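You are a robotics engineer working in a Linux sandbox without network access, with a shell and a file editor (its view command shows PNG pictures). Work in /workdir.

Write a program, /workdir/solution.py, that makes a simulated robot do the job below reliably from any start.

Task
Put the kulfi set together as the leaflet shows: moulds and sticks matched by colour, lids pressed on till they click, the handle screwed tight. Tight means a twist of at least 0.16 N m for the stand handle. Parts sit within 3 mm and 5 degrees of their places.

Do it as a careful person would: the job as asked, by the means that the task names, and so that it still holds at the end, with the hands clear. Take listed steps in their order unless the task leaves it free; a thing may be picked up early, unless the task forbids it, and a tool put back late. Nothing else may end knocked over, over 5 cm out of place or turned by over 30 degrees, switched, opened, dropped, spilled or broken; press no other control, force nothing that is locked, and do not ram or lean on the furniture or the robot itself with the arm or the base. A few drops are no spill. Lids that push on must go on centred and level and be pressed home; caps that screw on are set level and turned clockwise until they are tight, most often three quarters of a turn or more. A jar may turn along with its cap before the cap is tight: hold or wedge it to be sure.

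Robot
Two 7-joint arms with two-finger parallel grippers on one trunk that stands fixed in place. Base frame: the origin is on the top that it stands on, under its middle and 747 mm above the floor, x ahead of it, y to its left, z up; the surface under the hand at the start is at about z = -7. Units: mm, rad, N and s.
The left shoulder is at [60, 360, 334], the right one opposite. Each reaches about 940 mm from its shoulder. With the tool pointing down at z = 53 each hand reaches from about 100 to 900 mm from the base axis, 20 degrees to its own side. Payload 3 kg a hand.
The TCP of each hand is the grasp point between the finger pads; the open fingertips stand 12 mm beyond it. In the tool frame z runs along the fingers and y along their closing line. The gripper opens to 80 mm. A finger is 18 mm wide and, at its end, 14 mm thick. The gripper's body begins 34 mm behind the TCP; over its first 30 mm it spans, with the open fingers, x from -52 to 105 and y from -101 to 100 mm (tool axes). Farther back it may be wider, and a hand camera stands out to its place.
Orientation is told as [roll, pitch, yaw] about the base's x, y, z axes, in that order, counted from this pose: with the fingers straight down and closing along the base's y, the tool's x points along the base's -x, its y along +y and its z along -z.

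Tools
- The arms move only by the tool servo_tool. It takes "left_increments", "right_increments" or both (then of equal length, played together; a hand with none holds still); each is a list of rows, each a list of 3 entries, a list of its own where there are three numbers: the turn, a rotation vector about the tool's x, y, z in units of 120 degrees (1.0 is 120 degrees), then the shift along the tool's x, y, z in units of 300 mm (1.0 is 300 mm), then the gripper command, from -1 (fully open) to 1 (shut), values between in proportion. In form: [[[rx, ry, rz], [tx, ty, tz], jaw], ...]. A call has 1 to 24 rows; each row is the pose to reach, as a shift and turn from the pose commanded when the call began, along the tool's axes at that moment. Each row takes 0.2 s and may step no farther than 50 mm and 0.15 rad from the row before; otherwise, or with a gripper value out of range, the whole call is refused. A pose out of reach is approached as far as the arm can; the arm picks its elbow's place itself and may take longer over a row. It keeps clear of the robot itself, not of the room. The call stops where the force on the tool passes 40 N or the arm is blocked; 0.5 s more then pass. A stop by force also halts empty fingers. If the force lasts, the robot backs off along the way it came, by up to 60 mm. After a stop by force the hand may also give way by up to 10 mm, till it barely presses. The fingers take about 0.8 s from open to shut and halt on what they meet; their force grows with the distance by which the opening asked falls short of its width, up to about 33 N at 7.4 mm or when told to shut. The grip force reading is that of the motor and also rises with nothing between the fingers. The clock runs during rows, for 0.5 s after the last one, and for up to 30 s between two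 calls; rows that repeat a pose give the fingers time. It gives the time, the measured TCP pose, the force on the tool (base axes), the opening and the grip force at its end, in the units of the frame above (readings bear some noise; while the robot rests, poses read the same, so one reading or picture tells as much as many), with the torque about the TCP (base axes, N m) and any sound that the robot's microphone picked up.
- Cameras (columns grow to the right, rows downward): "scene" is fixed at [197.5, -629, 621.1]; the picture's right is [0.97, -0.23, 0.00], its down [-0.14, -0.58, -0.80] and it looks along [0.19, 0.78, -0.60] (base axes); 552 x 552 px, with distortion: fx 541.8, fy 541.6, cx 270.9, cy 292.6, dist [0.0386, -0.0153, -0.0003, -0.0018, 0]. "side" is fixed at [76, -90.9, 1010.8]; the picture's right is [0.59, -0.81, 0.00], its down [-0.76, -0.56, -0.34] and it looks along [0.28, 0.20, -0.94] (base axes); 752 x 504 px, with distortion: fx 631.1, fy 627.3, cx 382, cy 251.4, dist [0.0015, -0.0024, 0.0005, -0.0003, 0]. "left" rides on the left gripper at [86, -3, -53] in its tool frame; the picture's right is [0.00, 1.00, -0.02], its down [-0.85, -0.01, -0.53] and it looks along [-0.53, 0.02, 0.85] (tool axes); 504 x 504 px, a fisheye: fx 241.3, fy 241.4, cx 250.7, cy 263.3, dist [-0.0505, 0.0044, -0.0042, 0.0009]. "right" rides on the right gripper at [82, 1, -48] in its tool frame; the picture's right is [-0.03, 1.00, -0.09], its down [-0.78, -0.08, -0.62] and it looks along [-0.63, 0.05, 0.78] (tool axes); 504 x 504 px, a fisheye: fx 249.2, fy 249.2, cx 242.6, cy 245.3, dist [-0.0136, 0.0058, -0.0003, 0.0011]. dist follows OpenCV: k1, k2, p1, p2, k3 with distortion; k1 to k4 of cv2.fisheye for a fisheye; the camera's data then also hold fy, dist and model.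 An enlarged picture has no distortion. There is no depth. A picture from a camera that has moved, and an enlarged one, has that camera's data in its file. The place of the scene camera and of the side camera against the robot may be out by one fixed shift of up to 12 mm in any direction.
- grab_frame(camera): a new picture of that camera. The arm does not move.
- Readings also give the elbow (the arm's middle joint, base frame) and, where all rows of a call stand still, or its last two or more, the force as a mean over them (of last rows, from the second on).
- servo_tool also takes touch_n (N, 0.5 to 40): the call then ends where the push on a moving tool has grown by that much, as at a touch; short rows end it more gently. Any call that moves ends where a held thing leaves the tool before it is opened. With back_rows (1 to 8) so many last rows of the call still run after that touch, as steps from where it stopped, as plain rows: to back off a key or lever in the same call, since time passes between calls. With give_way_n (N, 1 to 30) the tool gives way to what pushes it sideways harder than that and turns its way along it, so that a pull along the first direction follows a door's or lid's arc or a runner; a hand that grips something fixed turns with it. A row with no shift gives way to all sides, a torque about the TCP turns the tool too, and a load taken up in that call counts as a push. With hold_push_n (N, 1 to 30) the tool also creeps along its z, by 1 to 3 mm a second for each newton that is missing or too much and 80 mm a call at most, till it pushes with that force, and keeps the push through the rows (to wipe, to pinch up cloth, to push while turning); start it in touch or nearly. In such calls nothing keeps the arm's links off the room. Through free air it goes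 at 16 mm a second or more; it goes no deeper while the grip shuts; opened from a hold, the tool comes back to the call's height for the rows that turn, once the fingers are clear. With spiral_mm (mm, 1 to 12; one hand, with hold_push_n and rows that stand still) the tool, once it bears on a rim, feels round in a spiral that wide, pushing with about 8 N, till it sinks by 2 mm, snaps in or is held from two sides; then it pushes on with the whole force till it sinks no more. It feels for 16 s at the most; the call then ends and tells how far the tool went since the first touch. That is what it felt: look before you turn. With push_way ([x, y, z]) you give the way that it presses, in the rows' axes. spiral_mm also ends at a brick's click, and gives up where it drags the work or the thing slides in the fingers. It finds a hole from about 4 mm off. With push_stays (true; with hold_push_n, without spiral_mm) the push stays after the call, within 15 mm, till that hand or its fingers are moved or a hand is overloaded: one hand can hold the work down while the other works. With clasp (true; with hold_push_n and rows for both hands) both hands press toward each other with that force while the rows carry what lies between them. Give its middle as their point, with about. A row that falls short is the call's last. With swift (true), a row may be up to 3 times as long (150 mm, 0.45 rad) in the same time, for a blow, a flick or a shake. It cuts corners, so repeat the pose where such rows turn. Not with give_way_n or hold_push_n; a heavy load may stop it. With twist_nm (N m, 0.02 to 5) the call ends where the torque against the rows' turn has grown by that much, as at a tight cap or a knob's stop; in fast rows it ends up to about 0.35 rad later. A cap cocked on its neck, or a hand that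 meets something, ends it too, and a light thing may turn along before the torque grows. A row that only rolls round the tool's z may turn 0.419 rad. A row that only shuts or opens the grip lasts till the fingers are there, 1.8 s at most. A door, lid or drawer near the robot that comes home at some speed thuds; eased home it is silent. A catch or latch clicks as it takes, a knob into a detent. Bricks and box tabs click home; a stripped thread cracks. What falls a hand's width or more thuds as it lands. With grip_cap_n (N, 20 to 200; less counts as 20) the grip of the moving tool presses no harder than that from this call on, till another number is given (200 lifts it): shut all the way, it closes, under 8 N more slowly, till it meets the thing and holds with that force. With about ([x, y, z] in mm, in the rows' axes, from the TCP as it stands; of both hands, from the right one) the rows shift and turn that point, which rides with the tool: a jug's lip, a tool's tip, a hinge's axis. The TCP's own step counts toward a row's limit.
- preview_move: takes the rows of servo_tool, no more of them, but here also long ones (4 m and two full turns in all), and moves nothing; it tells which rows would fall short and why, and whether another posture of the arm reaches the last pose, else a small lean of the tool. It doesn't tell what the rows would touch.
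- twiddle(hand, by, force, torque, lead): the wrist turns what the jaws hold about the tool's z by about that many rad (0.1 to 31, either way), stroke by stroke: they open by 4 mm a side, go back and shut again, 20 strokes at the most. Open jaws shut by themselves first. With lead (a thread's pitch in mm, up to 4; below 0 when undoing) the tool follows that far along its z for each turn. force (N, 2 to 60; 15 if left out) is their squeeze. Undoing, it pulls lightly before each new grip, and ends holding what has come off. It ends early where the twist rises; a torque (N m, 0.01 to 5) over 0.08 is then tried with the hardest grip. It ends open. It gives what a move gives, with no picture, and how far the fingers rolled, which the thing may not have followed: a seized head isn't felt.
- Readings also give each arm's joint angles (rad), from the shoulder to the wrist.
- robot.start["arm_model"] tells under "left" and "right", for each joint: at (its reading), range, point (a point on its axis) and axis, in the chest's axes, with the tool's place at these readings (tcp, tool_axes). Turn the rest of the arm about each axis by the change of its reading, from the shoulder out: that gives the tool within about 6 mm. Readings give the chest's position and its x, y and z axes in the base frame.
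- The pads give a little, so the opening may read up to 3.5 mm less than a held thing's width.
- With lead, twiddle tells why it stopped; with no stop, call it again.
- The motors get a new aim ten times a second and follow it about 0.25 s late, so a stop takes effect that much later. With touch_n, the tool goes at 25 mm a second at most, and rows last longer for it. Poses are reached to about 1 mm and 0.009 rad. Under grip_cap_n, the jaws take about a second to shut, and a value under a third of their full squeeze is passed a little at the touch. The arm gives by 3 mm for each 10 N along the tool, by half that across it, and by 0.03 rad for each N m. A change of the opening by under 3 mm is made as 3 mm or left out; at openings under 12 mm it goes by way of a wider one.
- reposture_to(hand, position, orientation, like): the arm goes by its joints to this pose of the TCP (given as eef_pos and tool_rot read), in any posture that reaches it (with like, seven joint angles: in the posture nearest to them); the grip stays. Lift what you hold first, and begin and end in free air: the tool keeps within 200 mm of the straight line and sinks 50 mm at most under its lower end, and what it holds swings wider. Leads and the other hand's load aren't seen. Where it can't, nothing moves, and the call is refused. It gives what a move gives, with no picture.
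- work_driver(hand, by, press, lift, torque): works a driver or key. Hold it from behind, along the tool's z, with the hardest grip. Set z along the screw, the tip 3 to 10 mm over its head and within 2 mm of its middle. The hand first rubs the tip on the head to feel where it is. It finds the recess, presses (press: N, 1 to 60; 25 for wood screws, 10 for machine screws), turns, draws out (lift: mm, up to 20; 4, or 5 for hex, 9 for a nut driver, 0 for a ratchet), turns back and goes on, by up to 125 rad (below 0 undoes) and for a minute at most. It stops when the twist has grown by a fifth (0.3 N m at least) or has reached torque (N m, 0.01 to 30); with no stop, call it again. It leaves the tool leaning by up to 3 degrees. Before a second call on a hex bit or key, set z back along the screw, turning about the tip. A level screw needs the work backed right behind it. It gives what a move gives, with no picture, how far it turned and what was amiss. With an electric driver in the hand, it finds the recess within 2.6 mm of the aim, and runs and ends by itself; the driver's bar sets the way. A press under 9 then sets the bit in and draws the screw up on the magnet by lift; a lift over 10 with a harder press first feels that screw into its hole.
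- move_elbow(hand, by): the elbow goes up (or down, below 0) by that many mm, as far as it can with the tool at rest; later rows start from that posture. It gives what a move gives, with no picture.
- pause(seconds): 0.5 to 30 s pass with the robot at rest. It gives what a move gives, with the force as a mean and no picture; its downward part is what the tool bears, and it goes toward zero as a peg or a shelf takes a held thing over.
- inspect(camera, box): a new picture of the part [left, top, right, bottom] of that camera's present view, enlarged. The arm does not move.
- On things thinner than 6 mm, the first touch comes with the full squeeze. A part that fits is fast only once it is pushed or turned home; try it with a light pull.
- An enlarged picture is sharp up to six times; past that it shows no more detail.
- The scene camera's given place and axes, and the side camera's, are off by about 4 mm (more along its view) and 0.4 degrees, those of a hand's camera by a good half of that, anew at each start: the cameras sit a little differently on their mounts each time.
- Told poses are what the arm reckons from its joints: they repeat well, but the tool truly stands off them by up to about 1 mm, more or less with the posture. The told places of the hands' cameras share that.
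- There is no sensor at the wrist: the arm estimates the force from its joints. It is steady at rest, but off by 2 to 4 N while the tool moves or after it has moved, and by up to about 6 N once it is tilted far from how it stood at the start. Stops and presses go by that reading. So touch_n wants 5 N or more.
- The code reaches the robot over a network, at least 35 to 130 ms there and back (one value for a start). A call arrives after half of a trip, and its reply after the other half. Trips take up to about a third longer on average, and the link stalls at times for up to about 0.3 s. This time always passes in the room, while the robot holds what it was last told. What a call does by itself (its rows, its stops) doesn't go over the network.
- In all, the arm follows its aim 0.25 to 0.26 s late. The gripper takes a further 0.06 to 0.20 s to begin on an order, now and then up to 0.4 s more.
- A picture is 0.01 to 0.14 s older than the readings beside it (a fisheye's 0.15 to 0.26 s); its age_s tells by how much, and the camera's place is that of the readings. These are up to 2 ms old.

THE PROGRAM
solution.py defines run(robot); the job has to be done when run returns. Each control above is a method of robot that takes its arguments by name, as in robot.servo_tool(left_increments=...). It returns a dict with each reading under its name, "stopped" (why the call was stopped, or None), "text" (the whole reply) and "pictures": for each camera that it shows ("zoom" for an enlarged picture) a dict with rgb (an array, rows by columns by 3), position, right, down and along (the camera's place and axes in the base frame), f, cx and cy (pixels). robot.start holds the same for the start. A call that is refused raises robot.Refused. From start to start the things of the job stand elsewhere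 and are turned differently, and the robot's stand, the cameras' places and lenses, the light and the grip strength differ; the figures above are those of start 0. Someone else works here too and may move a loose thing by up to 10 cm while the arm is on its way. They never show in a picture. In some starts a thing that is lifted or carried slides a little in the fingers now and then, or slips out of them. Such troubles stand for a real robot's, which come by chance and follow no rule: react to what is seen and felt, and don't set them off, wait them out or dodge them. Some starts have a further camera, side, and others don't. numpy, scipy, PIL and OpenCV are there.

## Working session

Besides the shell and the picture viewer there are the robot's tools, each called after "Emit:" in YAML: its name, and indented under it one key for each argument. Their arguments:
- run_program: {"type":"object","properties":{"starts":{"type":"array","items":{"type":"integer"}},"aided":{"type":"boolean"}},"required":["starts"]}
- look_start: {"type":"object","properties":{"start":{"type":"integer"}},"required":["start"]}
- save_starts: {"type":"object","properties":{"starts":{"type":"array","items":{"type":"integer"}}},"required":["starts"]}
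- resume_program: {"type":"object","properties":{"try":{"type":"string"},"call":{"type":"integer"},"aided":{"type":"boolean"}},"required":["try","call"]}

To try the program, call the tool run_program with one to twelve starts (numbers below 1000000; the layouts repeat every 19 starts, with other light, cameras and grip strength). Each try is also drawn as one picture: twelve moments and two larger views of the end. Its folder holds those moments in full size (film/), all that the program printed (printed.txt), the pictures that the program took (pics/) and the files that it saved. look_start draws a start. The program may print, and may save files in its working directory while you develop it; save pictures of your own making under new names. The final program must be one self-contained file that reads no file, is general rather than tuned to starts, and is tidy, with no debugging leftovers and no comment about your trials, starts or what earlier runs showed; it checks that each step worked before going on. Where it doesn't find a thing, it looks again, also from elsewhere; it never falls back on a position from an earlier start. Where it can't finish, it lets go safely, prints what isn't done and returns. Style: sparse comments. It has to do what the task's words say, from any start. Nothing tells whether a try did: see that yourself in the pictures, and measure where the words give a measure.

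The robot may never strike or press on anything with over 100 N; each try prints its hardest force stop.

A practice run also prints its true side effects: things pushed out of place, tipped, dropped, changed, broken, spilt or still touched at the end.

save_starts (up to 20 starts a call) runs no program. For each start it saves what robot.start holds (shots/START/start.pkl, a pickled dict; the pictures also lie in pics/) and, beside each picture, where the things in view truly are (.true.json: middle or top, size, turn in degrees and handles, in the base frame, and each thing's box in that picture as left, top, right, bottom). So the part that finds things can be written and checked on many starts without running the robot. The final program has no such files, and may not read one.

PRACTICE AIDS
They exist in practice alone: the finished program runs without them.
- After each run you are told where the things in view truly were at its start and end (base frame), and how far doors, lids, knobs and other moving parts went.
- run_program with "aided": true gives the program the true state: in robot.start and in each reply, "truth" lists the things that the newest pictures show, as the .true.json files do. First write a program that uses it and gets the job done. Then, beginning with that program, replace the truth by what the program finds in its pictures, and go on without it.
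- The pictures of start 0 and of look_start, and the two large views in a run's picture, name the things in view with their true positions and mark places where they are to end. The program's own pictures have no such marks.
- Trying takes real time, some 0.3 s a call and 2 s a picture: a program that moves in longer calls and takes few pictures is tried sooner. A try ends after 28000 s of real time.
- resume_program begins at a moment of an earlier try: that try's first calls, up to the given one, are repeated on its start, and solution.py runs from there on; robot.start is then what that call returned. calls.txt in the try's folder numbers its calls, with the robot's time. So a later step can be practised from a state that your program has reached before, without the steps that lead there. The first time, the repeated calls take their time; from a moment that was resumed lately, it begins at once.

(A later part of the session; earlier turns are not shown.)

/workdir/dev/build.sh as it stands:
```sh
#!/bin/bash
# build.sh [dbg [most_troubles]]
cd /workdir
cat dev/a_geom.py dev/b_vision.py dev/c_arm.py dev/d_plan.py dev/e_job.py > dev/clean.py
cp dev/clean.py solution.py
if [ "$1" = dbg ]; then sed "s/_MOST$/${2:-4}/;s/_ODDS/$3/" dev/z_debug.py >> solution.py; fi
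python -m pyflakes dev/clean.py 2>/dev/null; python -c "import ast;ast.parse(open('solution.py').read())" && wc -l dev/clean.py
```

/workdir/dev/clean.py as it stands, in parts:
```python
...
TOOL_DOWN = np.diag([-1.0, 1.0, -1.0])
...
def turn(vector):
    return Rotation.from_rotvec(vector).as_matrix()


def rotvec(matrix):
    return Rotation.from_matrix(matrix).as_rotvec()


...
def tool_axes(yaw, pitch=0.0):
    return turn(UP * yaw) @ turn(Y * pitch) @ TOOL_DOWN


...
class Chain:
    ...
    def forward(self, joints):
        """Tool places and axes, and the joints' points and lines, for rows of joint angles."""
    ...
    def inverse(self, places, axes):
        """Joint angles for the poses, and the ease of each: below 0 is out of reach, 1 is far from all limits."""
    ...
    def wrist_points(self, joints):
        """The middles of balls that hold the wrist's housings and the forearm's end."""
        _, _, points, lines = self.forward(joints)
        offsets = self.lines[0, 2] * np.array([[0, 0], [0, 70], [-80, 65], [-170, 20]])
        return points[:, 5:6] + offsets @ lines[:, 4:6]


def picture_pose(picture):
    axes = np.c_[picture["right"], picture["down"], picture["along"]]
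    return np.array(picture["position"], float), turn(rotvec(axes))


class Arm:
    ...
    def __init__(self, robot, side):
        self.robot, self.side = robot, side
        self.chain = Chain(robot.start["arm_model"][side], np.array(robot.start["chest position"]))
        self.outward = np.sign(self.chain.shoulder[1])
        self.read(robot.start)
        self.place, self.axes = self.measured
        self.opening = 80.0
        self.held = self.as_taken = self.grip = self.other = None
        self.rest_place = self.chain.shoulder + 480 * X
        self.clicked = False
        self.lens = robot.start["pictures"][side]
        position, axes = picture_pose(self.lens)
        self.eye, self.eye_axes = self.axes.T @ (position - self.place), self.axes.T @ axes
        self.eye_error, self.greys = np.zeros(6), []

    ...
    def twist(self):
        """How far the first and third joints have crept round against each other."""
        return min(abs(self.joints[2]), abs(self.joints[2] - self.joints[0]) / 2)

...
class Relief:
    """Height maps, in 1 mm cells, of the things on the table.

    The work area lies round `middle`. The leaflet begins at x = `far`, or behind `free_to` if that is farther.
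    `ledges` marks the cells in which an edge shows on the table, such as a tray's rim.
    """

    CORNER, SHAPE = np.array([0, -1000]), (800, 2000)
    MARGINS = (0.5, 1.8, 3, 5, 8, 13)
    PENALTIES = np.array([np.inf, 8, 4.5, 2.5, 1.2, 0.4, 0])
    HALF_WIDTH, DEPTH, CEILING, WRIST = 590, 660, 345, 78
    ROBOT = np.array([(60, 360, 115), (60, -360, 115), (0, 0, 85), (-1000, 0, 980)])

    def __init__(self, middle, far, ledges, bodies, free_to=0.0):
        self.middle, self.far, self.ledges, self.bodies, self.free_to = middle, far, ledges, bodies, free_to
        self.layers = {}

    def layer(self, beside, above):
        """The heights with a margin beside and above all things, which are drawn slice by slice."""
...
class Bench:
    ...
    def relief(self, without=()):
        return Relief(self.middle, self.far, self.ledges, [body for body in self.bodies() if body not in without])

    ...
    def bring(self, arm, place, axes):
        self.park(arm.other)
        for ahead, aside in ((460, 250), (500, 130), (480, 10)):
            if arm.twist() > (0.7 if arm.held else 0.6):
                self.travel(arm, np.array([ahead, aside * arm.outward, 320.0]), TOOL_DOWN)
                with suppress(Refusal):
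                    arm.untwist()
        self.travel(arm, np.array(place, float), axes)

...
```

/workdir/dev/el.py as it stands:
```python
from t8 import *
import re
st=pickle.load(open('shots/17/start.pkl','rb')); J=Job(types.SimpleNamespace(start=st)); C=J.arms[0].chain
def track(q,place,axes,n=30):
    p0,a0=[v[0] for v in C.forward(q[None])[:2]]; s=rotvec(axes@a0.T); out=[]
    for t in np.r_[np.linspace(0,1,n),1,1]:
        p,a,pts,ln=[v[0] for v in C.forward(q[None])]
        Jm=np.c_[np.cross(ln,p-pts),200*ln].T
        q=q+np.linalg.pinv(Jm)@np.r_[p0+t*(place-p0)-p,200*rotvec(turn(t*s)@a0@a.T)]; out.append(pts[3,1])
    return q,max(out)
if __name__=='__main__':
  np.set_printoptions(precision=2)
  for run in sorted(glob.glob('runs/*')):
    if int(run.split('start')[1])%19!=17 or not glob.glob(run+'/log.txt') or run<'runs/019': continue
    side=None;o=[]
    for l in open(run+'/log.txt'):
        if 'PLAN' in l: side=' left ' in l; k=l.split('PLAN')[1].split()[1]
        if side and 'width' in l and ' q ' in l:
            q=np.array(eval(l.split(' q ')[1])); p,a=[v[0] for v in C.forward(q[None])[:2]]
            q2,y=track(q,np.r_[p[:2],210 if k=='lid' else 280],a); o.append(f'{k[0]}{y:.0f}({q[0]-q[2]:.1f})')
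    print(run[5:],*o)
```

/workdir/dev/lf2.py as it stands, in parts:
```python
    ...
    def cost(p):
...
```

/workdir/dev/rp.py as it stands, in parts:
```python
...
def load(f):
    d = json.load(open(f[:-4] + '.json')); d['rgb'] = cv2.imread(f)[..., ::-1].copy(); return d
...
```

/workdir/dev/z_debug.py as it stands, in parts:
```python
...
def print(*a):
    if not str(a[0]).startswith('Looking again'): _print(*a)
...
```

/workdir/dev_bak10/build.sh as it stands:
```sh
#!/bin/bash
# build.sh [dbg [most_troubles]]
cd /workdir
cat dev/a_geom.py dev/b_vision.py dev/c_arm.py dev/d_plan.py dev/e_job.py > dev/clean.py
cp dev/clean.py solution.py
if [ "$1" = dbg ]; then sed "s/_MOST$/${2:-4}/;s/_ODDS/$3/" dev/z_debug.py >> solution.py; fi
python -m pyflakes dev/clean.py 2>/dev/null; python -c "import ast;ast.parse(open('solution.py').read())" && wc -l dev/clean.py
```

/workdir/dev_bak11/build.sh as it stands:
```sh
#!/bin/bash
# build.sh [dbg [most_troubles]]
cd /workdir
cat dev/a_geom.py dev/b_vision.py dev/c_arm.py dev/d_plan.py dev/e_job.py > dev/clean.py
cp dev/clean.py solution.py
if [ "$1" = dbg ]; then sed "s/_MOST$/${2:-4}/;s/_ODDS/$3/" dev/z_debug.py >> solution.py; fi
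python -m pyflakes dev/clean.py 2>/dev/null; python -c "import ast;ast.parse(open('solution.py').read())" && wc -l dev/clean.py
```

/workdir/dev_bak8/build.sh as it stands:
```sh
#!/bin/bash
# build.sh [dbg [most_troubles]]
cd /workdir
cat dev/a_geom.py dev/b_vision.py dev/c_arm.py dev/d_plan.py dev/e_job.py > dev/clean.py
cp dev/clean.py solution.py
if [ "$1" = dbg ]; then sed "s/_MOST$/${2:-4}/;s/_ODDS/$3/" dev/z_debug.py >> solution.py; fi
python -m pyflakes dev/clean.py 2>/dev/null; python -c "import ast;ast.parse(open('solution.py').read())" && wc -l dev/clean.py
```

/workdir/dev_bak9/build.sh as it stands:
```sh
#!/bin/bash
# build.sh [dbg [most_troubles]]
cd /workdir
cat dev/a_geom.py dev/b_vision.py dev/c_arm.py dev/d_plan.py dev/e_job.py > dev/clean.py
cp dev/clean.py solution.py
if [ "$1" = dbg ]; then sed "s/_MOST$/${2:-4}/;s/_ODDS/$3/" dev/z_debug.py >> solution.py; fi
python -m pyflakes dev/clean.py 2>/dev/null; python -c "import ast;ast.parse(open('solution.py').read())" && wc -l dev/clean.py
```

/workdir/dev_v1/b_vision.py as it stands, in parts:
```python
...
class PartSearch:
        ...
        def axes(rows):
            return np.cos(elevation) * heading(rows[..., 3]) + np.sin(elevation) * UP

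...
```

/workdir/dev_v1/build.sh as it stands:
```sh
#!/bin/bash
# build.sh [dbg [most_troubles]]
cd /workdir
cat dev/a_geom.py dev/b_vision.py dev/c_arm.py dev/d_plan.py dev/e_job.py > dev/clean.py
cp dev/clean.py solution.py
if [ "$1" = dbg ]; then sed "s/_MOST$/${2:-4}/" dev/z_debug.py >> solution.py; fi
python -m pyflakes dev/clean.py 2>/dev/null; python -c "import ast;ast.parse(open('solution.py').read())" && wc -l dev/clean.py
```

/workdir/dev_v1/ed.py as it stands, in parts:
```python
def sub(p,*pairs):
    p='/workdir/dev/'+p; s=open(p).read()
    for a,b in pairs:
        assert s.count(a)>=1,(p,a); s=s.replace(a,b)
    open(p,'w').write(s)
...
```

```bash
cd /workdir && grep -n -i "blocked\|forearm" runs/049_start207/log.txt | cut -c1-300 | head; grep -n -i "blocked\|forearm" runs/049_start207/calls.txt | cut -c1-300 | head -5; cat dev/lg.sh; n=$(grep -n -i "forearm" runs/049_start207/log.txt | head -1 | cut -d: -f1); sed -n "$((n-22)),$((n+10))p" runs/049_start207/log.txt | cut -c1-260; cat dev/z_debug.py | sed -n 1,60p
```

```text
211:[533 915s]   !! servo_tool stopped in row 8 (left hand): the arm was blocked (forearm on something outside) []
#!/bin/bash
# lg.sh 019_112 from to
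awk -v a=$2 -v b=$3 '{n=substr($1,2)+0} n>=a && n<=b' runs/${1/_/_start}/log.txt | sed -E 's/^\[([0-9]+) [0-9]+s\] */\1 /; s/ +/ /g' | cut -c1-${W:-170}
[478 822s]   fit locate_stand stand q0.74 d[0.  0.1 0. ] yaw-0.6 err[1.3 0.2] tt0
[478 822s]  SEAT white lid 0 q [0.44, -0.24, 0.27, 2.7, 0.1, 0.68, -0.16]
[482 828s]   fit locate_held white lid q0.72 d[-0.1 -0.   0.1] tilt0.1/0.1
[483 828s]   fit locate pink mould q0.90 d[-0.5  0.1 -0.5] tilt0.0/0.0 err[-0.2  0.2 -0.7] tt0
[483 828s]   fit locate pink mould q0.90 d[ 0.   0.  -0.1] tilt0.0/0.1 err[-0.1  0.2 -0.8] tt0
[485 834s]   feel 6 touch left over [0.6 0.2 7.5] F [ 0.5 -1.8  3.2]
[486 836s]   !! servo_tool  ['heard: snap']
[486 836s]   feel 24 touch left over [ 1.5  1.1 17.2] F [ 1.8 -1.2  5.3]
[490 840s]   fit locate_stand stand q0.82 d[-0.6  0.3  0. ] yaw0.0 err[0.7 0.5] tt0
[491 840s]   fit locate white lid q0.94 d[ 0.6  0.  -0.4] tilt0.1/0.1
[491 840s]   fit locate white lid q0.94 d[ 0.  0. -0.] tilt0.0/0.1
[491 840s]   BOOK white lid home [ 0.6  0.  -0.4] tilt0.1 
[491 840s] PLAN white lid [407.  154.   -2.3] az1.00 left lean0 w14.2 cost5.3/4.9 cpu1
[503 864s]   fit locate white lid q0.94 d[ 2.4  2.7 -1.1] tilt0.0/0.0 err[ 0.4 -0.3  0.2] tt0
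[503 864s]   fit locate white lid q0.93 d[-0.  0. -0.] tilt0.0/0.0 err[ 0.4 -0.3  0.2] tt0
[507 871s]   fit locate white lid q0.95 d[ 0.2  0.1 -0.4] tilt0.0/0.0 err[ 0.6 -0.2 -0.2] tt0
[507 871s]   fit locate white lid q0.95 d[-0. -0. -0.] tilt0.0/0.0 err[ 0.5 -0.2 -0.2] tt0
[509 875s]   feel 6 touch left over [ 0.1 -0.5  3.1] F [-1.8  0.   1.3]
[511 877s]   width 12.9 q [0.6, 0.36, -0.04, 2.66, 0.14, 0.13, -2.59]
[513 881s] DROP white lid [409.6 156.7 205.6]
[514 886s]   !! servo_tool  ['heard: thud']
[515 888s] TROUBLE the white lid slipped out of the fingers
[533 915s]   !! servo_tool stopped in row 8 (left hand): the arm was blocked (forearm on something outside) []
[534 916s] TROUBLE the left arm was stopped on its way
[568 955s]   refined yellow stick 6 0.74(0.46)[462. 102.  51.]t1 0.73(0.84)[461. 102.  52.]t1 0.73(0.67)[461. 101.  52.]t1
[568 955s]   refined yellow stick 6 0.79(0.95)[461. 102.  51.]t1 0.74(0.89)[460. 228.  51.]t1 0.62(0.84)[461. 231.  90.]t171
[568 955s] SURVEY 6 views 9 of 9 cpu19 stand [ 305.  -119.4   -6.3] | wl279,230 wl335,258 wl~401,-58 ps460,271 ps461,185 gs461,60 gs462,143 ys462,102 ys460,228
[588 1002s]   refined white lid 3 0.81(0.70)[403. -58.   2.]t0 0.67(0.70)[403. -58.  -2.]t179 0.59(0.74)[417. -63.  14.]t94
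[588 1002s]   BOOK white lid loose [ 38.6  46.5 -80.5] tilt0.4  err[0.6 0.1 0.5] tt0
[588 1002s] PLAN white lid [334.5 258.3  -2.3] az1.00 left lean12 w47.6 cost5.6/0.8 cpu7
[599 1030s]   fit locate white lid q0.96 d[ 2.1  3.4 -1.3] tilt0.0/0.0
[599 1030s]   fit locate white lid q0.96 d[ 0.  0. -0.] tilt0.0/0.0
[603 1037s]   fit locate white lid q0.98 d[-0.5  0.3 -0.3] tilt0.0/0.1


# ---------------------------------------------------------------- debug wrappers (never in the final file)
import pickle, time, traceback
np.set_printoptions(suppress=True, precision=1, linewidth=200)
_D = dict(n=0, t=0.0, log=[], rec=[], job=None, truth=None)
def _log(*a): _D['log'].append(f"[{_D['n']} {_D['t']:.0f}s] " + ' '.join(str(x) for x in a))
def _plain(o):
    if isinstance(o, Body): return ('B', o.kind, o.colour, o.scale, o.foot, o.axis)
    if isinstance(o, Stand): return ('S', o.foot, o.axes, o.scale, o.colours, set(o.fitted))
    if isinstance(o, View): return ('V', o._n, o._pic, o.position, o.axes, o.tool, o.opening, o._grey)
    if isinstance(o, (list, tuple)): return [_plain(x) for x in o]
    return o
class _Spy:
    def __init__(s, r): s._r = r; s.start = r.start; s.Refused = r.Refused
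    def __getattr__(s, name):
        f = getattr(s._r, name)
        def call(**kw):
            if _D.get('drop') and name == 'servo_tool': _drop(kw)
            r = f(**kw); _D['n'] += 1; _D['t'] = r.get('time', _D['t'])
            if r.get('truth'): _D['truth'] = r['truth']
            heard = [l for l in r['text'].split('\n') if 'heard' in l or 'rolled' in l or 'out of reach' in l]
            if 'out of reach' in r['text'] or name == 'reposture_to': heard += [r[k + '_joint angles'] for k in ('left', 'right')] + [r[k + '_eef_pos'] for k in ('left', 'right')]
            st = r.get('stopped')
            st = st and 'as much as was asked' not in st and st.split('; the commanded')[0]
            if heard or st: _log('  !!', name, st or '', heard)
            return r
        return call
_RNG = np.random.default_rng()
def _drop(kw):
    arm, left = _D['drop']; rows = kw.get(arm.side + '_increments')
    if rows is None: return
    if not arm.held: _D['drop'] = None
    elif left < len(rows):
        for row in rows[left:]: row[2] = 1 - (arm.width + 6) / 40
        _D['drop'] = None; _log('DROP', arm.held, arm.place)
    else: _D['drop'] = arm, left - len(rows)
_vi = View.__init__
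def _view_init(s, picture, position, axes, tool, opening, grey):
    _vi(s, picture, position, axes, tool, opening, grey); s._n = _D['n']; s._grey = grey
    s._pic = {k: v for k, v in picture.items() if k != 'rgb'}
View.__init__ = _view_init
def _true(b):
    T = [t for t in _D['truth'] or [] if t['name'].endswith(b.kind if isinstance(b, Body) else 'stand')]
    if not T: return ''
    t = min(T, key=lambda t: np.linalg.norm(np.array(t['centre']) - b.centre)); d = b.centre - t['centre']
    return f" err{d if isinstance(b, Body) else d[:2]} tt{t['tilt']}" if np.linalg.norm(d[:2]) < 20 else ''
_fit = fit_outline
def fit_outline(view, thing, moves, blockers=(), pivot=None):
    out, q = _fit(view, thing, moves, blockers, pivot)
    who = [f.name for f in traceback.extract_stack()[:-1] if f.name[0] != '<' and f.name != 'fit_held'][-1]
    if who in ('refined', 'search_held'): return out, q
    view = view[0]
    q0 = q
    if who == 'locate_held': q = view.agreement(out)
    _D['rec'].append(('fit', who, _plain([view, thing, moves, blockers, pivot, out, q]), _D['truth']))
    ex = f"tilt{np.degrees(np.linalg.norm(swing(thing.axis, out.axis))):.1f}/{np.degrees(np.arccos(min(1,out.axis[2]))):.1f}" if isinstance(out, Body) else f"yaw{np.degrees(out.yaw - thing.yaw):.1f}"
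    if who != 'calibrate' and who != 'spot_stand': _log('  fit', who, thing if isinstance(thing, Body) else 'stand', f"q{q:.2f} d{out.centre - thing.centre} {ex}{_true(out)}")
    return out, q0
def _wrap(cls, name, before=None, after=None):
```

```bash
cd /workdir && sed -n 147,168p dev/e_job.py; sed -n 683,753p dev/e_job.py; sed -n 132,170p dev/c_arm.py
```

```text
    def wanted(self):
        """How many parts of each kind and colour have to lie about."""
        counts = Counter((kind, self.stand.seat(kind, ring).colour)
                         for kind in ORDER for ring in self.stand.vacant(kind))
        return counts - Counter((arm.held.kind, arm.held.colour) for arm in self.arms if arm.held)

    def survey(self):
        """Looks over the whole table and finds the stand and the loose parts."""
        views, sure = [], [part for part in self.loose if part not in self.unsure]
        for ahead, offsets in ((70, (390, 240, 90)), (170, (430, 300, 160, 30))):
            for arm in sorted(self.arms, key=lambda arm: arm in self.parked):
                for offset in offsets[::-1] if arm not in self.parked else offsets:
                    place = [max(self.middle[0], 310) + ahead, self.middle[1] + arm.outward * offset, 260]
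                    self.bring(arm, place, tool_axes(0, 0.35))
                    views.append(self.overview(arm))
            if self.spot_stand(views) and self.spot_parts(views, sure):
                break
        if self.views is not views:
            raise Trouble("the stand is nowhere to be seen")

    def spot_parts(self, views, sure):
        """Tells whether all parts show. Those that have moved or could not be taken need a closer look."""
    def assemble(self):
        self.survey()
        for _ in self.steps:
            kinds = [kind for kind in ORDER if self.stand.vacant(kind)]
            if not kinds:
                return
            unsure = [part for part in self.unsure if part.kind == kinds[0]]
            loaded = [arm for arm in self.arms if arm.held and arm.held.kind == kinds[0]]
            if unsure:
                self.examine(unsure[0])
            elif loaded:
                self.deliver(loaded[0])
            else:
                plan = self.choose(kinds[0])
                {Transfer: self.fetch, Removal: self.remove}.get(type(plan), self.rearrange)(plan)

    def put_aside(self, arm):
        spots = self.free_spots(arm.held)
        poses = [arm.held.at(spot) for spot in spots if arm.held.kind != "stick"]
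        poses += [arm.held.laid(spot, bearing) for spot in spots[:4] for bearing in np.radians(np.arange(0, 360, 60))]
        cost, goal, end = self.planner().delivery(arm, {pose: 1 if pose.upright else 5 for pose in poses})
        if cost == np.inf:
            return self.let_go(arm)
        self.bring(arm, end.place, end.axes)
        self.set_down(arm, goal)

    def let_go(self, arm):
        """Lowers the held part, whichever way up it is, till it touches, and opens the fingers."""
        spots = np.array(self.free_spots(arm.held) or [np.r_[arm.rest_place[:2], self.middle[2]]])
        spot = spots[arm.reach(spots + 100 * UP, np.tile(TOOL_DOWN, (len(spots), 1, 1)))[1].argmax()]
        self.bring(arm, spot, TOOL_DOWN)
        arm.feel(spot, 6)
        self.release(arm)

    def leave(self):
        """Empties the hands and takes them clear."""
        for arm in sorted(self.arms, key=lambda arm: arm in self.parked):
            for step in (self.put_aside, self.let_go, self.let_go, self.park, self.park):
                if arm.held or step == self.park:
                    try:
                        step(arm)
                    except Trouble as trouble:
                        print(f"While leaving: {trouble}.")

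    def run(self):
        marked, calibrated, troubles = False, False, []
        while len(troubles) < self.MOST_TROUBLES and max(Counter(troubles).values(), default=0) < self.MOST_REPEATS:
            try:
                if not calibrated:
                    self.find_stand()
                    if not marked:
                        self.mark_out()
                    marked = True
                    self.calibrate()
                    calibrated = True
                self.assemble()
                break
            except (Trouble, np.linalg.LinAlgError) as trouble:
                print(f"Looking again: {trouble}.")
                troubles.append((str(trouble), len(self.secured)))
                self.failures, self.attempt = self.failures + self.attempt, []
        self.leave()
        if not calibrated:
            print("Not done: the stand could not be measured, so no part is fitted.")
            return
        missing = [str(self.stand.seat(kind, ring)) for kind in ORDER for ring in self.stand.vacant(kind)]
        print(f"Not done: {', '.join(missing)}." if missing else "The kulfi set is assembled.")


def run(robot):
    Job(robot).run()
    def send(self, poses, **options):
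        """Plays one call's rows. Tells whether it was stopped."""
        rows = [[(rotvec(self.axes.T @ axes) / np.radians(120)).tolist(),
                 (self.axes.T @ (place - self.place) / 300).tolist(), 1 - float(self.opening) / 40]
                for place, axes in poses]
        self.call("servo_tool", **{self.side + "_increments": rows}, **options)
        stopped = bool(self.reply["stopped"])
        self.place, self.axes = self.measured if stopped else poses[-1]
        return stopped

    def line(self, place, axes, step=40.0):
        spin = rotvec(axes @ self.axes.T)
        count = int(1.5 * max(np.linalg.norm(place - self.place) / step, np.linalg.norm(spin) / 0.14)) + 1
        return [(self.place + share * (place - self.place), turn(share * spin) @ self.axes) for share in eased(count)]

    def follow(self, poses):
        """Moves through free air and checks that the hand arrives. A small lag is made up for."""
        path, lags = [(self.place, self.axes)] + poses, 0
        while poses:
            sent, poses = poses[:22], poses[22:]
            stopped = self.send(sent)
            shift, spin = self.measured[0] - self.place, rotvec(self.measured[1] @ self.axes.T)
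            lag = max(np.linalg.norm(shift), 130 * np.linalg.norm(spin))
            self.place, self.axes = self.place + 0.4 * shift, turn(0.3 * spin) @ self.axes
            if stopped or lag > 8:
                self.place, self.axes = self.measured
                poses, lags = self.line(*sent[-1], 15) + poses, lags + 1
            if stopped or lag > 35 or lags > 2:
                self.back_away(path)
                raise Trouble(f"the {self.side} arm {'was stopped on its way' if stopped else 'fell short'}")

    def back_away(self, path):
        gaps = [np.linalg.norm(place - self.place) + 100 * np.linalg.norm(axes - self.axes) for place, axes in path]
        back = max([row for row in range(np.argmin(gaps)) if gaps[row] > 60], default=0)
        self.send(self.line(*path[back])[:22])

    def move(self, place, axes=None, step=40.0):
        self.follow(self.line(place, self.axes if axes is None else axes, step))
```

```bash
cd /workdir && ls runs/049_start207 | head; sed -n 525,537p runs/049_start207/calls.txt | cut -c1-220; cat > dev/el3.py <<'E'
from el import *
import sys
np.set_printoptions(precision=2,suppress=True)
q=np.array([0.407,-0.36,-0.367,2.527,-0.141,0.998,0.143])
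def info(q):
    p,a,pts,ln=[v[0] for v in C.forward(np.array(q)[None])]
    ax=ln[3]*np.sign(ln[3][1])
    return f"tcp {p} elbow {pts[3]} axis {ax} cap {pts[3]+115*ax} wrist {pts[5]}"
print(info(q))
for pl in ([480,351,300],[560,351,300],[560,300,300],[500,250,300],[380,273,260],[480,313,260]):
    for ax in (TOOL_DOWN,tool_axes(0,.35)):
        j,e=C.inverse(np.array([pl],float),ax[None]); print(pl,j[0],e,info(j[0]))
E
python dev/el3.py
```

```text
calls.txt
film
film.png
log.txt
pics
printed.txt
rec.pkl
solution.py
525 901.5 s pause
526 901.6 s grab_frame
527 902.5 s servo_tool
528 904.8 s servo_tool
529 905.6 s servo_tool
530 906.8 s pause
531 906.9 s grab_frame
532 907.8 s servo_tool
533 914.7 s servo_tool
534 915.9 s servo_tool
535 916.8 s servo_tool
536 921.2 s servo_tool
537 922.1 s servo_tool
tcp [473.11 347.22 292.52] elbow [ 35.76 402.79 656.9 ] axis [ 0.06  0.99 -0.13] cap [ 42.78 516.65 642.36] wrist [394.63 361.02 502.81]
[480, 351, 300] [ 0.02 -0.35  0.    2.53 -0.    0.96  0.02] [1.] tcp [480.03 351.01 300.  ] elbow [ 30.12 360.71 659.24] axis [0.02 1.   0.  ] cap [ 32.6  475.68 659.24] wrist [392.09 352.94 506.98]
[480, 351, 300] [ 0.02 -0.14 -0.    2.27  0.01  1.36  0.02] [1.] tcp [480.03 351.01 299.99] elbow [ 99.14 359.34 658.28] axis [0.02 1.   0.  ] cap [101.28 474.32 658.28] wrist [468.39 352.46 524.57]
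[560, 351, 300] [ 0.02 -0.1  -0.    2.28  0.    0.97  0.02] [1.] tcp [560.03 351.01 300.  ] elbow [109.12 359.17 656.92] axis [0.02 1.   0.  ] cap [111.2  474.15 656.92] wrist [472.09 352.63 506.98]
[560, 351, 300] [0.02 0.1  0.   1.98 0.01 1.41 0.01] [1.] tcp [560.03 351.01 299.99] elbow [173.14 358.25 640.43] axis [0.02 1.   0.  ] cap [174.97 473.24 640.43] wrist [548.38 352.28 524.58]
[560, 300, 300] [ 0.12 -0.09 -0.    2.27  0.    0.97  0.12] [1.] tcp [560.03 300.   300.  ] elbow [112.06 353.82 656.4 ] axis [0.12 0.99 0.  ] cap [125.77 468.   656.4 ] wrist [472.71 310.53 506.98]
[560, 300, 300] [0.1  0.11 0.   1.97 0.04 1.41 0.09] [1.] tcp [560.03 300.   299.99] elbow [175.26 347.86 639.4 ] axis [ 0.11  0.99 -0.  ] cap [187.4  462.22 639.39] wrist [548.74 308.25 524.45]
[500, 250, 300] [ 0.25 -0.24  0.    2.43 -0.    0.96  0.25] [1.] tcp [500.04 250.   300.  ] elbow [ 64.03 359.08 660.59] axis [0.24 0.97 0.  ] cap [ 91.93 470.64 660.6 ] wrist [414.71 271.38 506.98]
[500, 250, 300] [ 0.22 -0.04 -0.    2.16  0.07  1.37  0.19] [1.] tcp [500.03 250.   299.99] elbow [127.42 345.38 653.27] axis [0.21 0.98 0.  ] cap [151.93 457.74 653.27] wrist [489.82 266.38 524.05]
[380, 273, 260] [ 0.27 -0.59  0.    2.84 -0.    0.9   0.27] [1.] tcp [380.04 273.   260.  ] elbow [-43.98 388.38 642.3 ] axis [0.26 0.96 0.  ] cap [-13.79 499.35 642.3 ] wrist [295.17 296.13 466.98]
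[380, 273, 260] [ 0.23 -0.36 -0.01  2.6   0.08  1.24  0.19] [1.] tcp [380.03 273.   259.99] elbow [ 27.07 368.38 658.84] axis [ 0.22  0.97 -0.  ] cap [ 52.77 480.47 658.59] wrist [369.83 289.41 484.05]
[480, 313, 260] [ 0.11 -0.28  0.    2.58 -0.    0.84  0.11] [1.] tcp [480.03 313.   260.  ] elbow [ 52.98 360.86 660.54] axis [0.11 0.99 0.  ] cap [ 65.79 475.14 660.54] wrist [392.63 322.83 466.98]
[480, 313, 260] [ 0.1  -0.08 -0.    2.31  0.04  1.26  0.08] [1.] tcp [480.03 313.   259.99] elbow [116.8  354.53 655.61] axis [ 0.1  1.  -0. ] cap [127.99 468.98 655.61] wrist [468.65 320.14 484.48]
```

```bash
cd /workdir && cat > dev/el3.py <<'E'
from el import *
import sys, json
np.set_printoptions(precision=2,suppress=True)
def caps(q):
    p,a,pts,ln=[v[0] for v in C.forward(np.array(q)[None])]
    ax=ln[3]*np.sign(ln[3][1])
    return np.array([pts[3][1]+k*ax[1]+55*np.sqrt(1-ax[1]**2) for k in (115,)]+[pts[3][1]+60*ax[1]+55])
def track2(q,place,axes,n=30):
    p0,a0=[v[0] for v in C.forward(q[None])[:2]]; s=rotvec(axes@a0.T); out=[]
    for t in np.r_[np.linspace(0,1,n),1,1]:
        p,a,pts,ln=[v[0] for v in C.forward(q[None])]
        Jm=np.c_[np.cross(ln,p-pts),200*ln].T
        q=q+np.linalg.pinv(Jm)@np.r_[p0+t*(place-p0)-p,200*rotvec(turn(t*s)@a0@a.T)]; out.append(caps(q))
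    return q,np.max(out,0)
q=np.array([0.407,-0.36,-0.367,2.527,-0.141,0.998,0.143]); print('blocked',caps(q))
for pl in ([380,273,260],[380,123,260],[380,-27,260]):
    q,m=track2(q,np.array(pl,float),tool_axes(0,.35)); print(pl,q,caps(q),m)
for run in sorted(glob.glob('runs/*')):
    if int(run.split('start')[1])%19!=17 or not glob.glob(run+'/log.txt') or run<'runs/019': continue
    side=None;o=[]
    for l in open(run+'/log.txt'):
        if 'PLAN' in l: side=' left ' in l; k=l.split('PLAN')[1].split()[1]
        if 'SURVEY' in l and not o: o.append(l.split('stand')[1].split('|')[0])
        if side and 'width' in l and ' q ' in l:
            q=np.array(eval(l.split(' q ')[1])); p,a=[v[0] for v in C.forward(q[None])[:2]]
            q2,y=track2(q,np.r_[p[:2],210 if k=='lid' else 280],a); o.append(f'{k[0]}{caps(q)[1]:.0f}>{y[1]:.0f}')
    print(run[5:],*o)
for s in range(19):
    f=sorted(glob.glob(f'shots/{s}/pics/*scene*.true.json'))[0]; T=json.load(open(f)); T=T if isinstance(T,list) else T.get('things',T)
    print(s,[np.round(t['centre'][:2]) for t in T if t['name'].endswith('stand')],end='; ')
E
python dev/el3.py
```

```text
blocked [524.37 517.2 ]
[380, 273, 260] [ 0.5  -0.37 -0.27  2.6  -0.01  1.24  0.27] [524.63 512.1 ] [525.6 517.2]
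[380, 123, 260] [ 0.67 -0.18 -0.11  2.44  0.18  1.19  0.47] [479.53 458.65] [524.63 512.1 ]
[380, -27, 260] [0.79 0.08 0.01 2.13 0.27 1.19 0.66] [402.23 379.45] [479.53 458.65]
019_start112  [ 303.5 -118.5   -7. ]  m200>247 l353>437 l370>462 l402>491 l332>443 l428>482 s385>422 s442>459 s454>466 s433>448 s415>446 s380>426
020_start131  [ 304.8 -115.4   -6.8]  m200>250
026_start150  [ 304.2 -118.3   -7.4]  l346>443 l403>487 l417>487 l370>466 w269>294 w242>260 w367>395 w249>273
027_start169  [ 303.7 -116.9   -6.8]  m200>249 l351>435 l369>464 l384>516 l402>522 l354>503 s384>471 s371>453 s408>478 s442>493 s366>426 s422>471
045_start188  [ 303.7 -118.4   -6.7]  m184>235 l353>436 l409>479 l366>468 l431>480 l369>461 l394>442 s447>453 s457>459 s429>431 s438>440 s389>421 s386>426
049_start207  [ 304.6 -118.3   -6.3]  m212>279 l347>442 l362>471 l387>527 l370>528 l314>467 s375>450 s410>477 s442>494 s354>429 s410>488 s391>467
0 [array([300., 173.])]; 1 [array([282., 199.])]; 2 [array([389., 212.])]; 3 [array([322., 139.])]; 4 [array([344., 177.])]; 5 [array([344., 122.])]; 6 [array([358., -22.])]; 7 [array([386., 187.])]; 8 [array([338., 164.])]; 9 [array([363., 182.])]; 10 [array([319., 206.])]; 11 [array([353.,  92.])]; 12 [array([386., 130.])]; 13 [array([313., 197.])]; 14 [array([305., 163.])]; 15 [array([353., 187.])]; 16 [array([349., 120.])]; 17 [array([ 304., -117.])]; 18 [array([340., 130.])]; 
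```

```bash
cd /workdir && sed -n 134,196p dev/d_plan.py; grep -n "rest_place" dev/[a-e]_*.py; cat dev/ed.py
```

```text
class Planner:
    """Chooses arms, grips and tool poses for one state of the table.

    Goals map poses of a part to the cost of going on from there, which is 0 for a seat.
    Failures are pairs of arm and approach, with no arm where something was in the fingers' way.
    """

    def __init__(self, arms, relief, failures):
        self.arms, self.relief, self.bodies, self.failures = arms, relief, relief.bodies, failures
        self.approaches = {}

    def free_arms(self):
        return [arm for arm in self.arms if not arm.held]

    @lru_cache(maxsize=2)
    def relief_round(self, part):
        """The relief without the part and what it sits on."""
        others = [body for body in self.bodies if body is not part and
                  (body.kind == "plate" or not part.upright or np.linalg.norm((body.centre - part.centre)[:2]) > 8)]
        relief = Relief(self.relief.middle, self.relief.far, self.relief.ledges, others, part.hull()[:, 0].max() - 8)
        if len(others) == len(self.bodies):
            relief.layers = self.relief.layers
        return relief

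    def rate(self, arm, places, axes, opening, relief, cost):
        """Adds to the poses' costs for nearness to things, to the arm's limits and to poses that failed."""
        cost = cost + np.arccos(-axes[:, 2, 2].clip(-1, 1))
        rows = np.flatnonzero(cost < np.inf)
        cost[rows] += relief.penalty(*(places[rows, None] + points @ axes[rows].swapaxes(1, 2)
                                       for points in arm.surface(opening)))
        rows = np.flatnonzero(cost < np.inf)
        if len(rows):
            lifts = np.array([0, 70, 170])[:, None, None] * UP
            joints, ease = arm.reach((places[rows] + lifts).reshape(-1, 3), np.tile(axes[rows], (len(lifts), 1, 1)))
            joints, ease = joints[:len(rows)], ease.reshape(len(lifts), -1).min(0)
            balls = arm.chain.wrist_points(joints)
            ease = np.min([ease, relief.wrist_room(balls) / 15, (relief.leeway(balls) - 50) / 20], axis=0)
            cost[rows] += np.where(ease > 0, 1.5 * (1 - ease) ** 2 + 0.15 * np.abs(joints[:, 6]), np.inf)
        for culprit, failed in self.failures:
            alike = np.exp(-((axes - failed.axes) ** 2).sum((1, 2)))
            apart = np.linalg.norm(places - failed.place, axis=1)
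            cost += (culprit is arm) * (apart < 25) * (1 + 4 * alike)
            cost += (culprit is None) * (apart < 15) * 7 * (axes[:, :, 1] @ failed.axes[:, 1]) ** 4
        return cost

    def weigh(self, arm, part, grip, relief):
        places, axes = grip_poses(part, grip, np.radians(np.arange(0, 360, 7.5)))
        roll = np.abs(axes[:, 2, 1])
        opening = grip.width + (GRASP_PLAY if part in self.bodies else RELEASE_PLAY)
        fits = not part.contains(places[0] + arm.surface(opening)[1] @ axes[0].T, 2).any()
        cost = np.where(fits & (roll < (0.15 if grip.lands else 0.3)) & (axes[:, 2, 2] < 0.3), 4 * roll, np.inf)
        cost = self.rate(arm, places, axes, opening, relief, cost)
        return Approach(cost.min(), places[cost.argmin()], axes[cost.argmin()])

    def options(self, part, pairs):
        """The best approach to the part for each pair of arm and grip."""
        relief = self.relief_round(part)
        for arm, grip in pairs:
            if (arm, part, grip) not in self.approaches:
                self.approaches[arm, part, grip] = self.weigh(arm, part, grip, relief)
        return [self.approaches[arm, part, grip] for arm, grip in pairs]

    def transfer(self, part, goals):
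dev/c_arm.py:69:        self.rest_place = self.chain.shoulder + 480 * X
dev/c_arm.py:108:        other = np.linspace(self.other.chain.shoulder, self.other.rest_place, 3)
dev/e_job.py:50:            self.travel(arm, arm.rest_place, TOOL_DOWN)
dev/e_job.py:104:            arm.rest_place = np.array([x + np.sqrt(420 ** 2 - min((aside - y) ** 2, 1.2e5)), aside, 300])
dev/e_job.py:711:        spots = np.array(self.free_spots(arm.held) or [np.r_[arm.rest_place[:2], self.middle[2]]])
def sub(p,*pairs):
    p='/workdir/dev/'+p; s=open(p).read()
    for a,b in pairs:
        assert s.count(a)>=1,(p,a); s=s.replace(a,b)
    open(p,'w').write(s)
def func(p,name,text,indent=4):
    """replace a def (method if indent=4) by text"""
    import re
    p='/workdir/dev/'+p; s=open(p).read()
    m=list(re.finditer(r'^'+' '*indent+r'def '+name+r'\(.*\n(?:(?:'+' '*(indent+1)+r'.*)?\n)*',s,re.M)); assert len(m)==1,(name,len(m)); m=m[0]
    old=m.group(0); tail=old[len(old.rstrip('\n')):]
    open(p,'w').write(s[:m.start()]+(text.strip('\n')+tail if text else '')+s[m.end():])
```

```bash
cd /workdir && cp -r dev dev_bak12 2>/dev/null; cd dev && python - <<'E'
from ed import *
sub('c_arm.py',
('''        return points[:, 5:6] + offsets @ lines[:, 4:6]
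''','''        return points[:, 5:6] + offsets @ lines[:, 4:6]

    def elbow_side(self, joints):
        """How far to the left the elbow's housing stands."""
        _, _, points, lines = self.forward(joints)
        return points[:, 3, 1] + 60 * np.abs(lines[:, 3, 1]) + 55
'''),
('''        self.clicked = False
        self.lens''','''        self.clicked = self.cramped = False
        self.lens'''))
sub('d_plan.py',
("HALF_WIDTH, DEPTH, CEILING, WRIST = 590, 660, 345, 78","HALF_WIDTH, LEFT_WALL, DEPTH, CEILING, WRIST = 590, 630, 660, 345, 78"),
('''            joints, ease = joints[:len(rows)], ease.reshape(len(lifts), -1).min(0)
''','''            elbow = arm.chain.elbow_side(joints).reshape(len(lifts), -1).max(0)
            cost[rows] += np.maximum(elbow + 30 - relief.middle[1] - relief.LEFT_WALL, 0) / 8
            joints, ease = joints[:len(rows)], ease.reshape(len(lifts), -1).min(0)
'''))
sub('e_job.py',
('''        for ahead, aside in ((460, 250), (500, 130), (480, 10)):
            if arm.twist() > (0.7 if arm.held else 0.6):''','''        for ahead, aside in ((460, 250), (500, 130), (480, 10))[arm.cramped:]:
            if arm.twist() > (0.7 if arm.held else 0.25 if arm.cramped else 0.6):'''),
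('''            arm.rest_place = np.array([x + np.sqrt(420 ** 2 - min((aside - y) ** 2, 1.2e5)), aside, 300])
''','''            arm.cramped = bool(y + 200 > self.middle[1] + Relief.LEFT_WALL)
            stretch = 500 if arm.cramped else 420
            arm.rest_place = np.array([x + np.sqrt(stretch ** 2 - min((aside - y) ** 2, 1.2e5)), aside, 300])
'''))
E
cd .. && dev/build.sh && awk 'length>120' dev/clean.py | wc -l; dev/build.sh dbg 30; cat dev/ev.sh
```

```text
2076 dev/clean.py
0
2076 dev/clean.py
#!/bin/bash
# ev.sh run [from to]: compact event list
awk -v a=${2:-0} -v b=${3:-99999} '{n=substr($1,2)+0} n>=a && n<=b' $1/log.txt | grep -E "PLAN|TROUBLE|DROP|STAGE|BOOK|!!|NUDGE|PASS|Error|File" | grep -v "reposture_to\|snap\|fingers rolled\|slipped out\|left the tool\|^.*servo_tool  \['heard: thud'\]$" | sed -E 's/^\[([0-9]+) [0-9]+s\] */\1 /; s/ q \[.*//; s/ cpu.*//; s/ w[0-9.]+ / /; s/ az1.00//; s/ home .*/ home/; s/ +/ /g; s/\.[0-9]?([] ])/\1/g; s/(pink|yellow|green|white|blue) (mould|lid|stick|handle)/\1-\2/; s/hand out of reach, approached as far as the arm can: row[0-9, ]*//; s/!! servo_tool//; s/ err.*//' | cut -c1-${W:-110} | awk '{k=$0; sub(/^[0-9]+ /,"",k); if(k!=p && k!=pp) print; pp=p; p=k}'
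```

```bash
cd /workdir && dev/build.sh dbg 30 "handle=.3,mould=.15,lid=.2,stick=.2,most=1,rows=(2,32)"; df -h /workdir | tail -1
```

```text
2076 dev/clean.py
/dev/vda        252G   16G   67G  19% /
```

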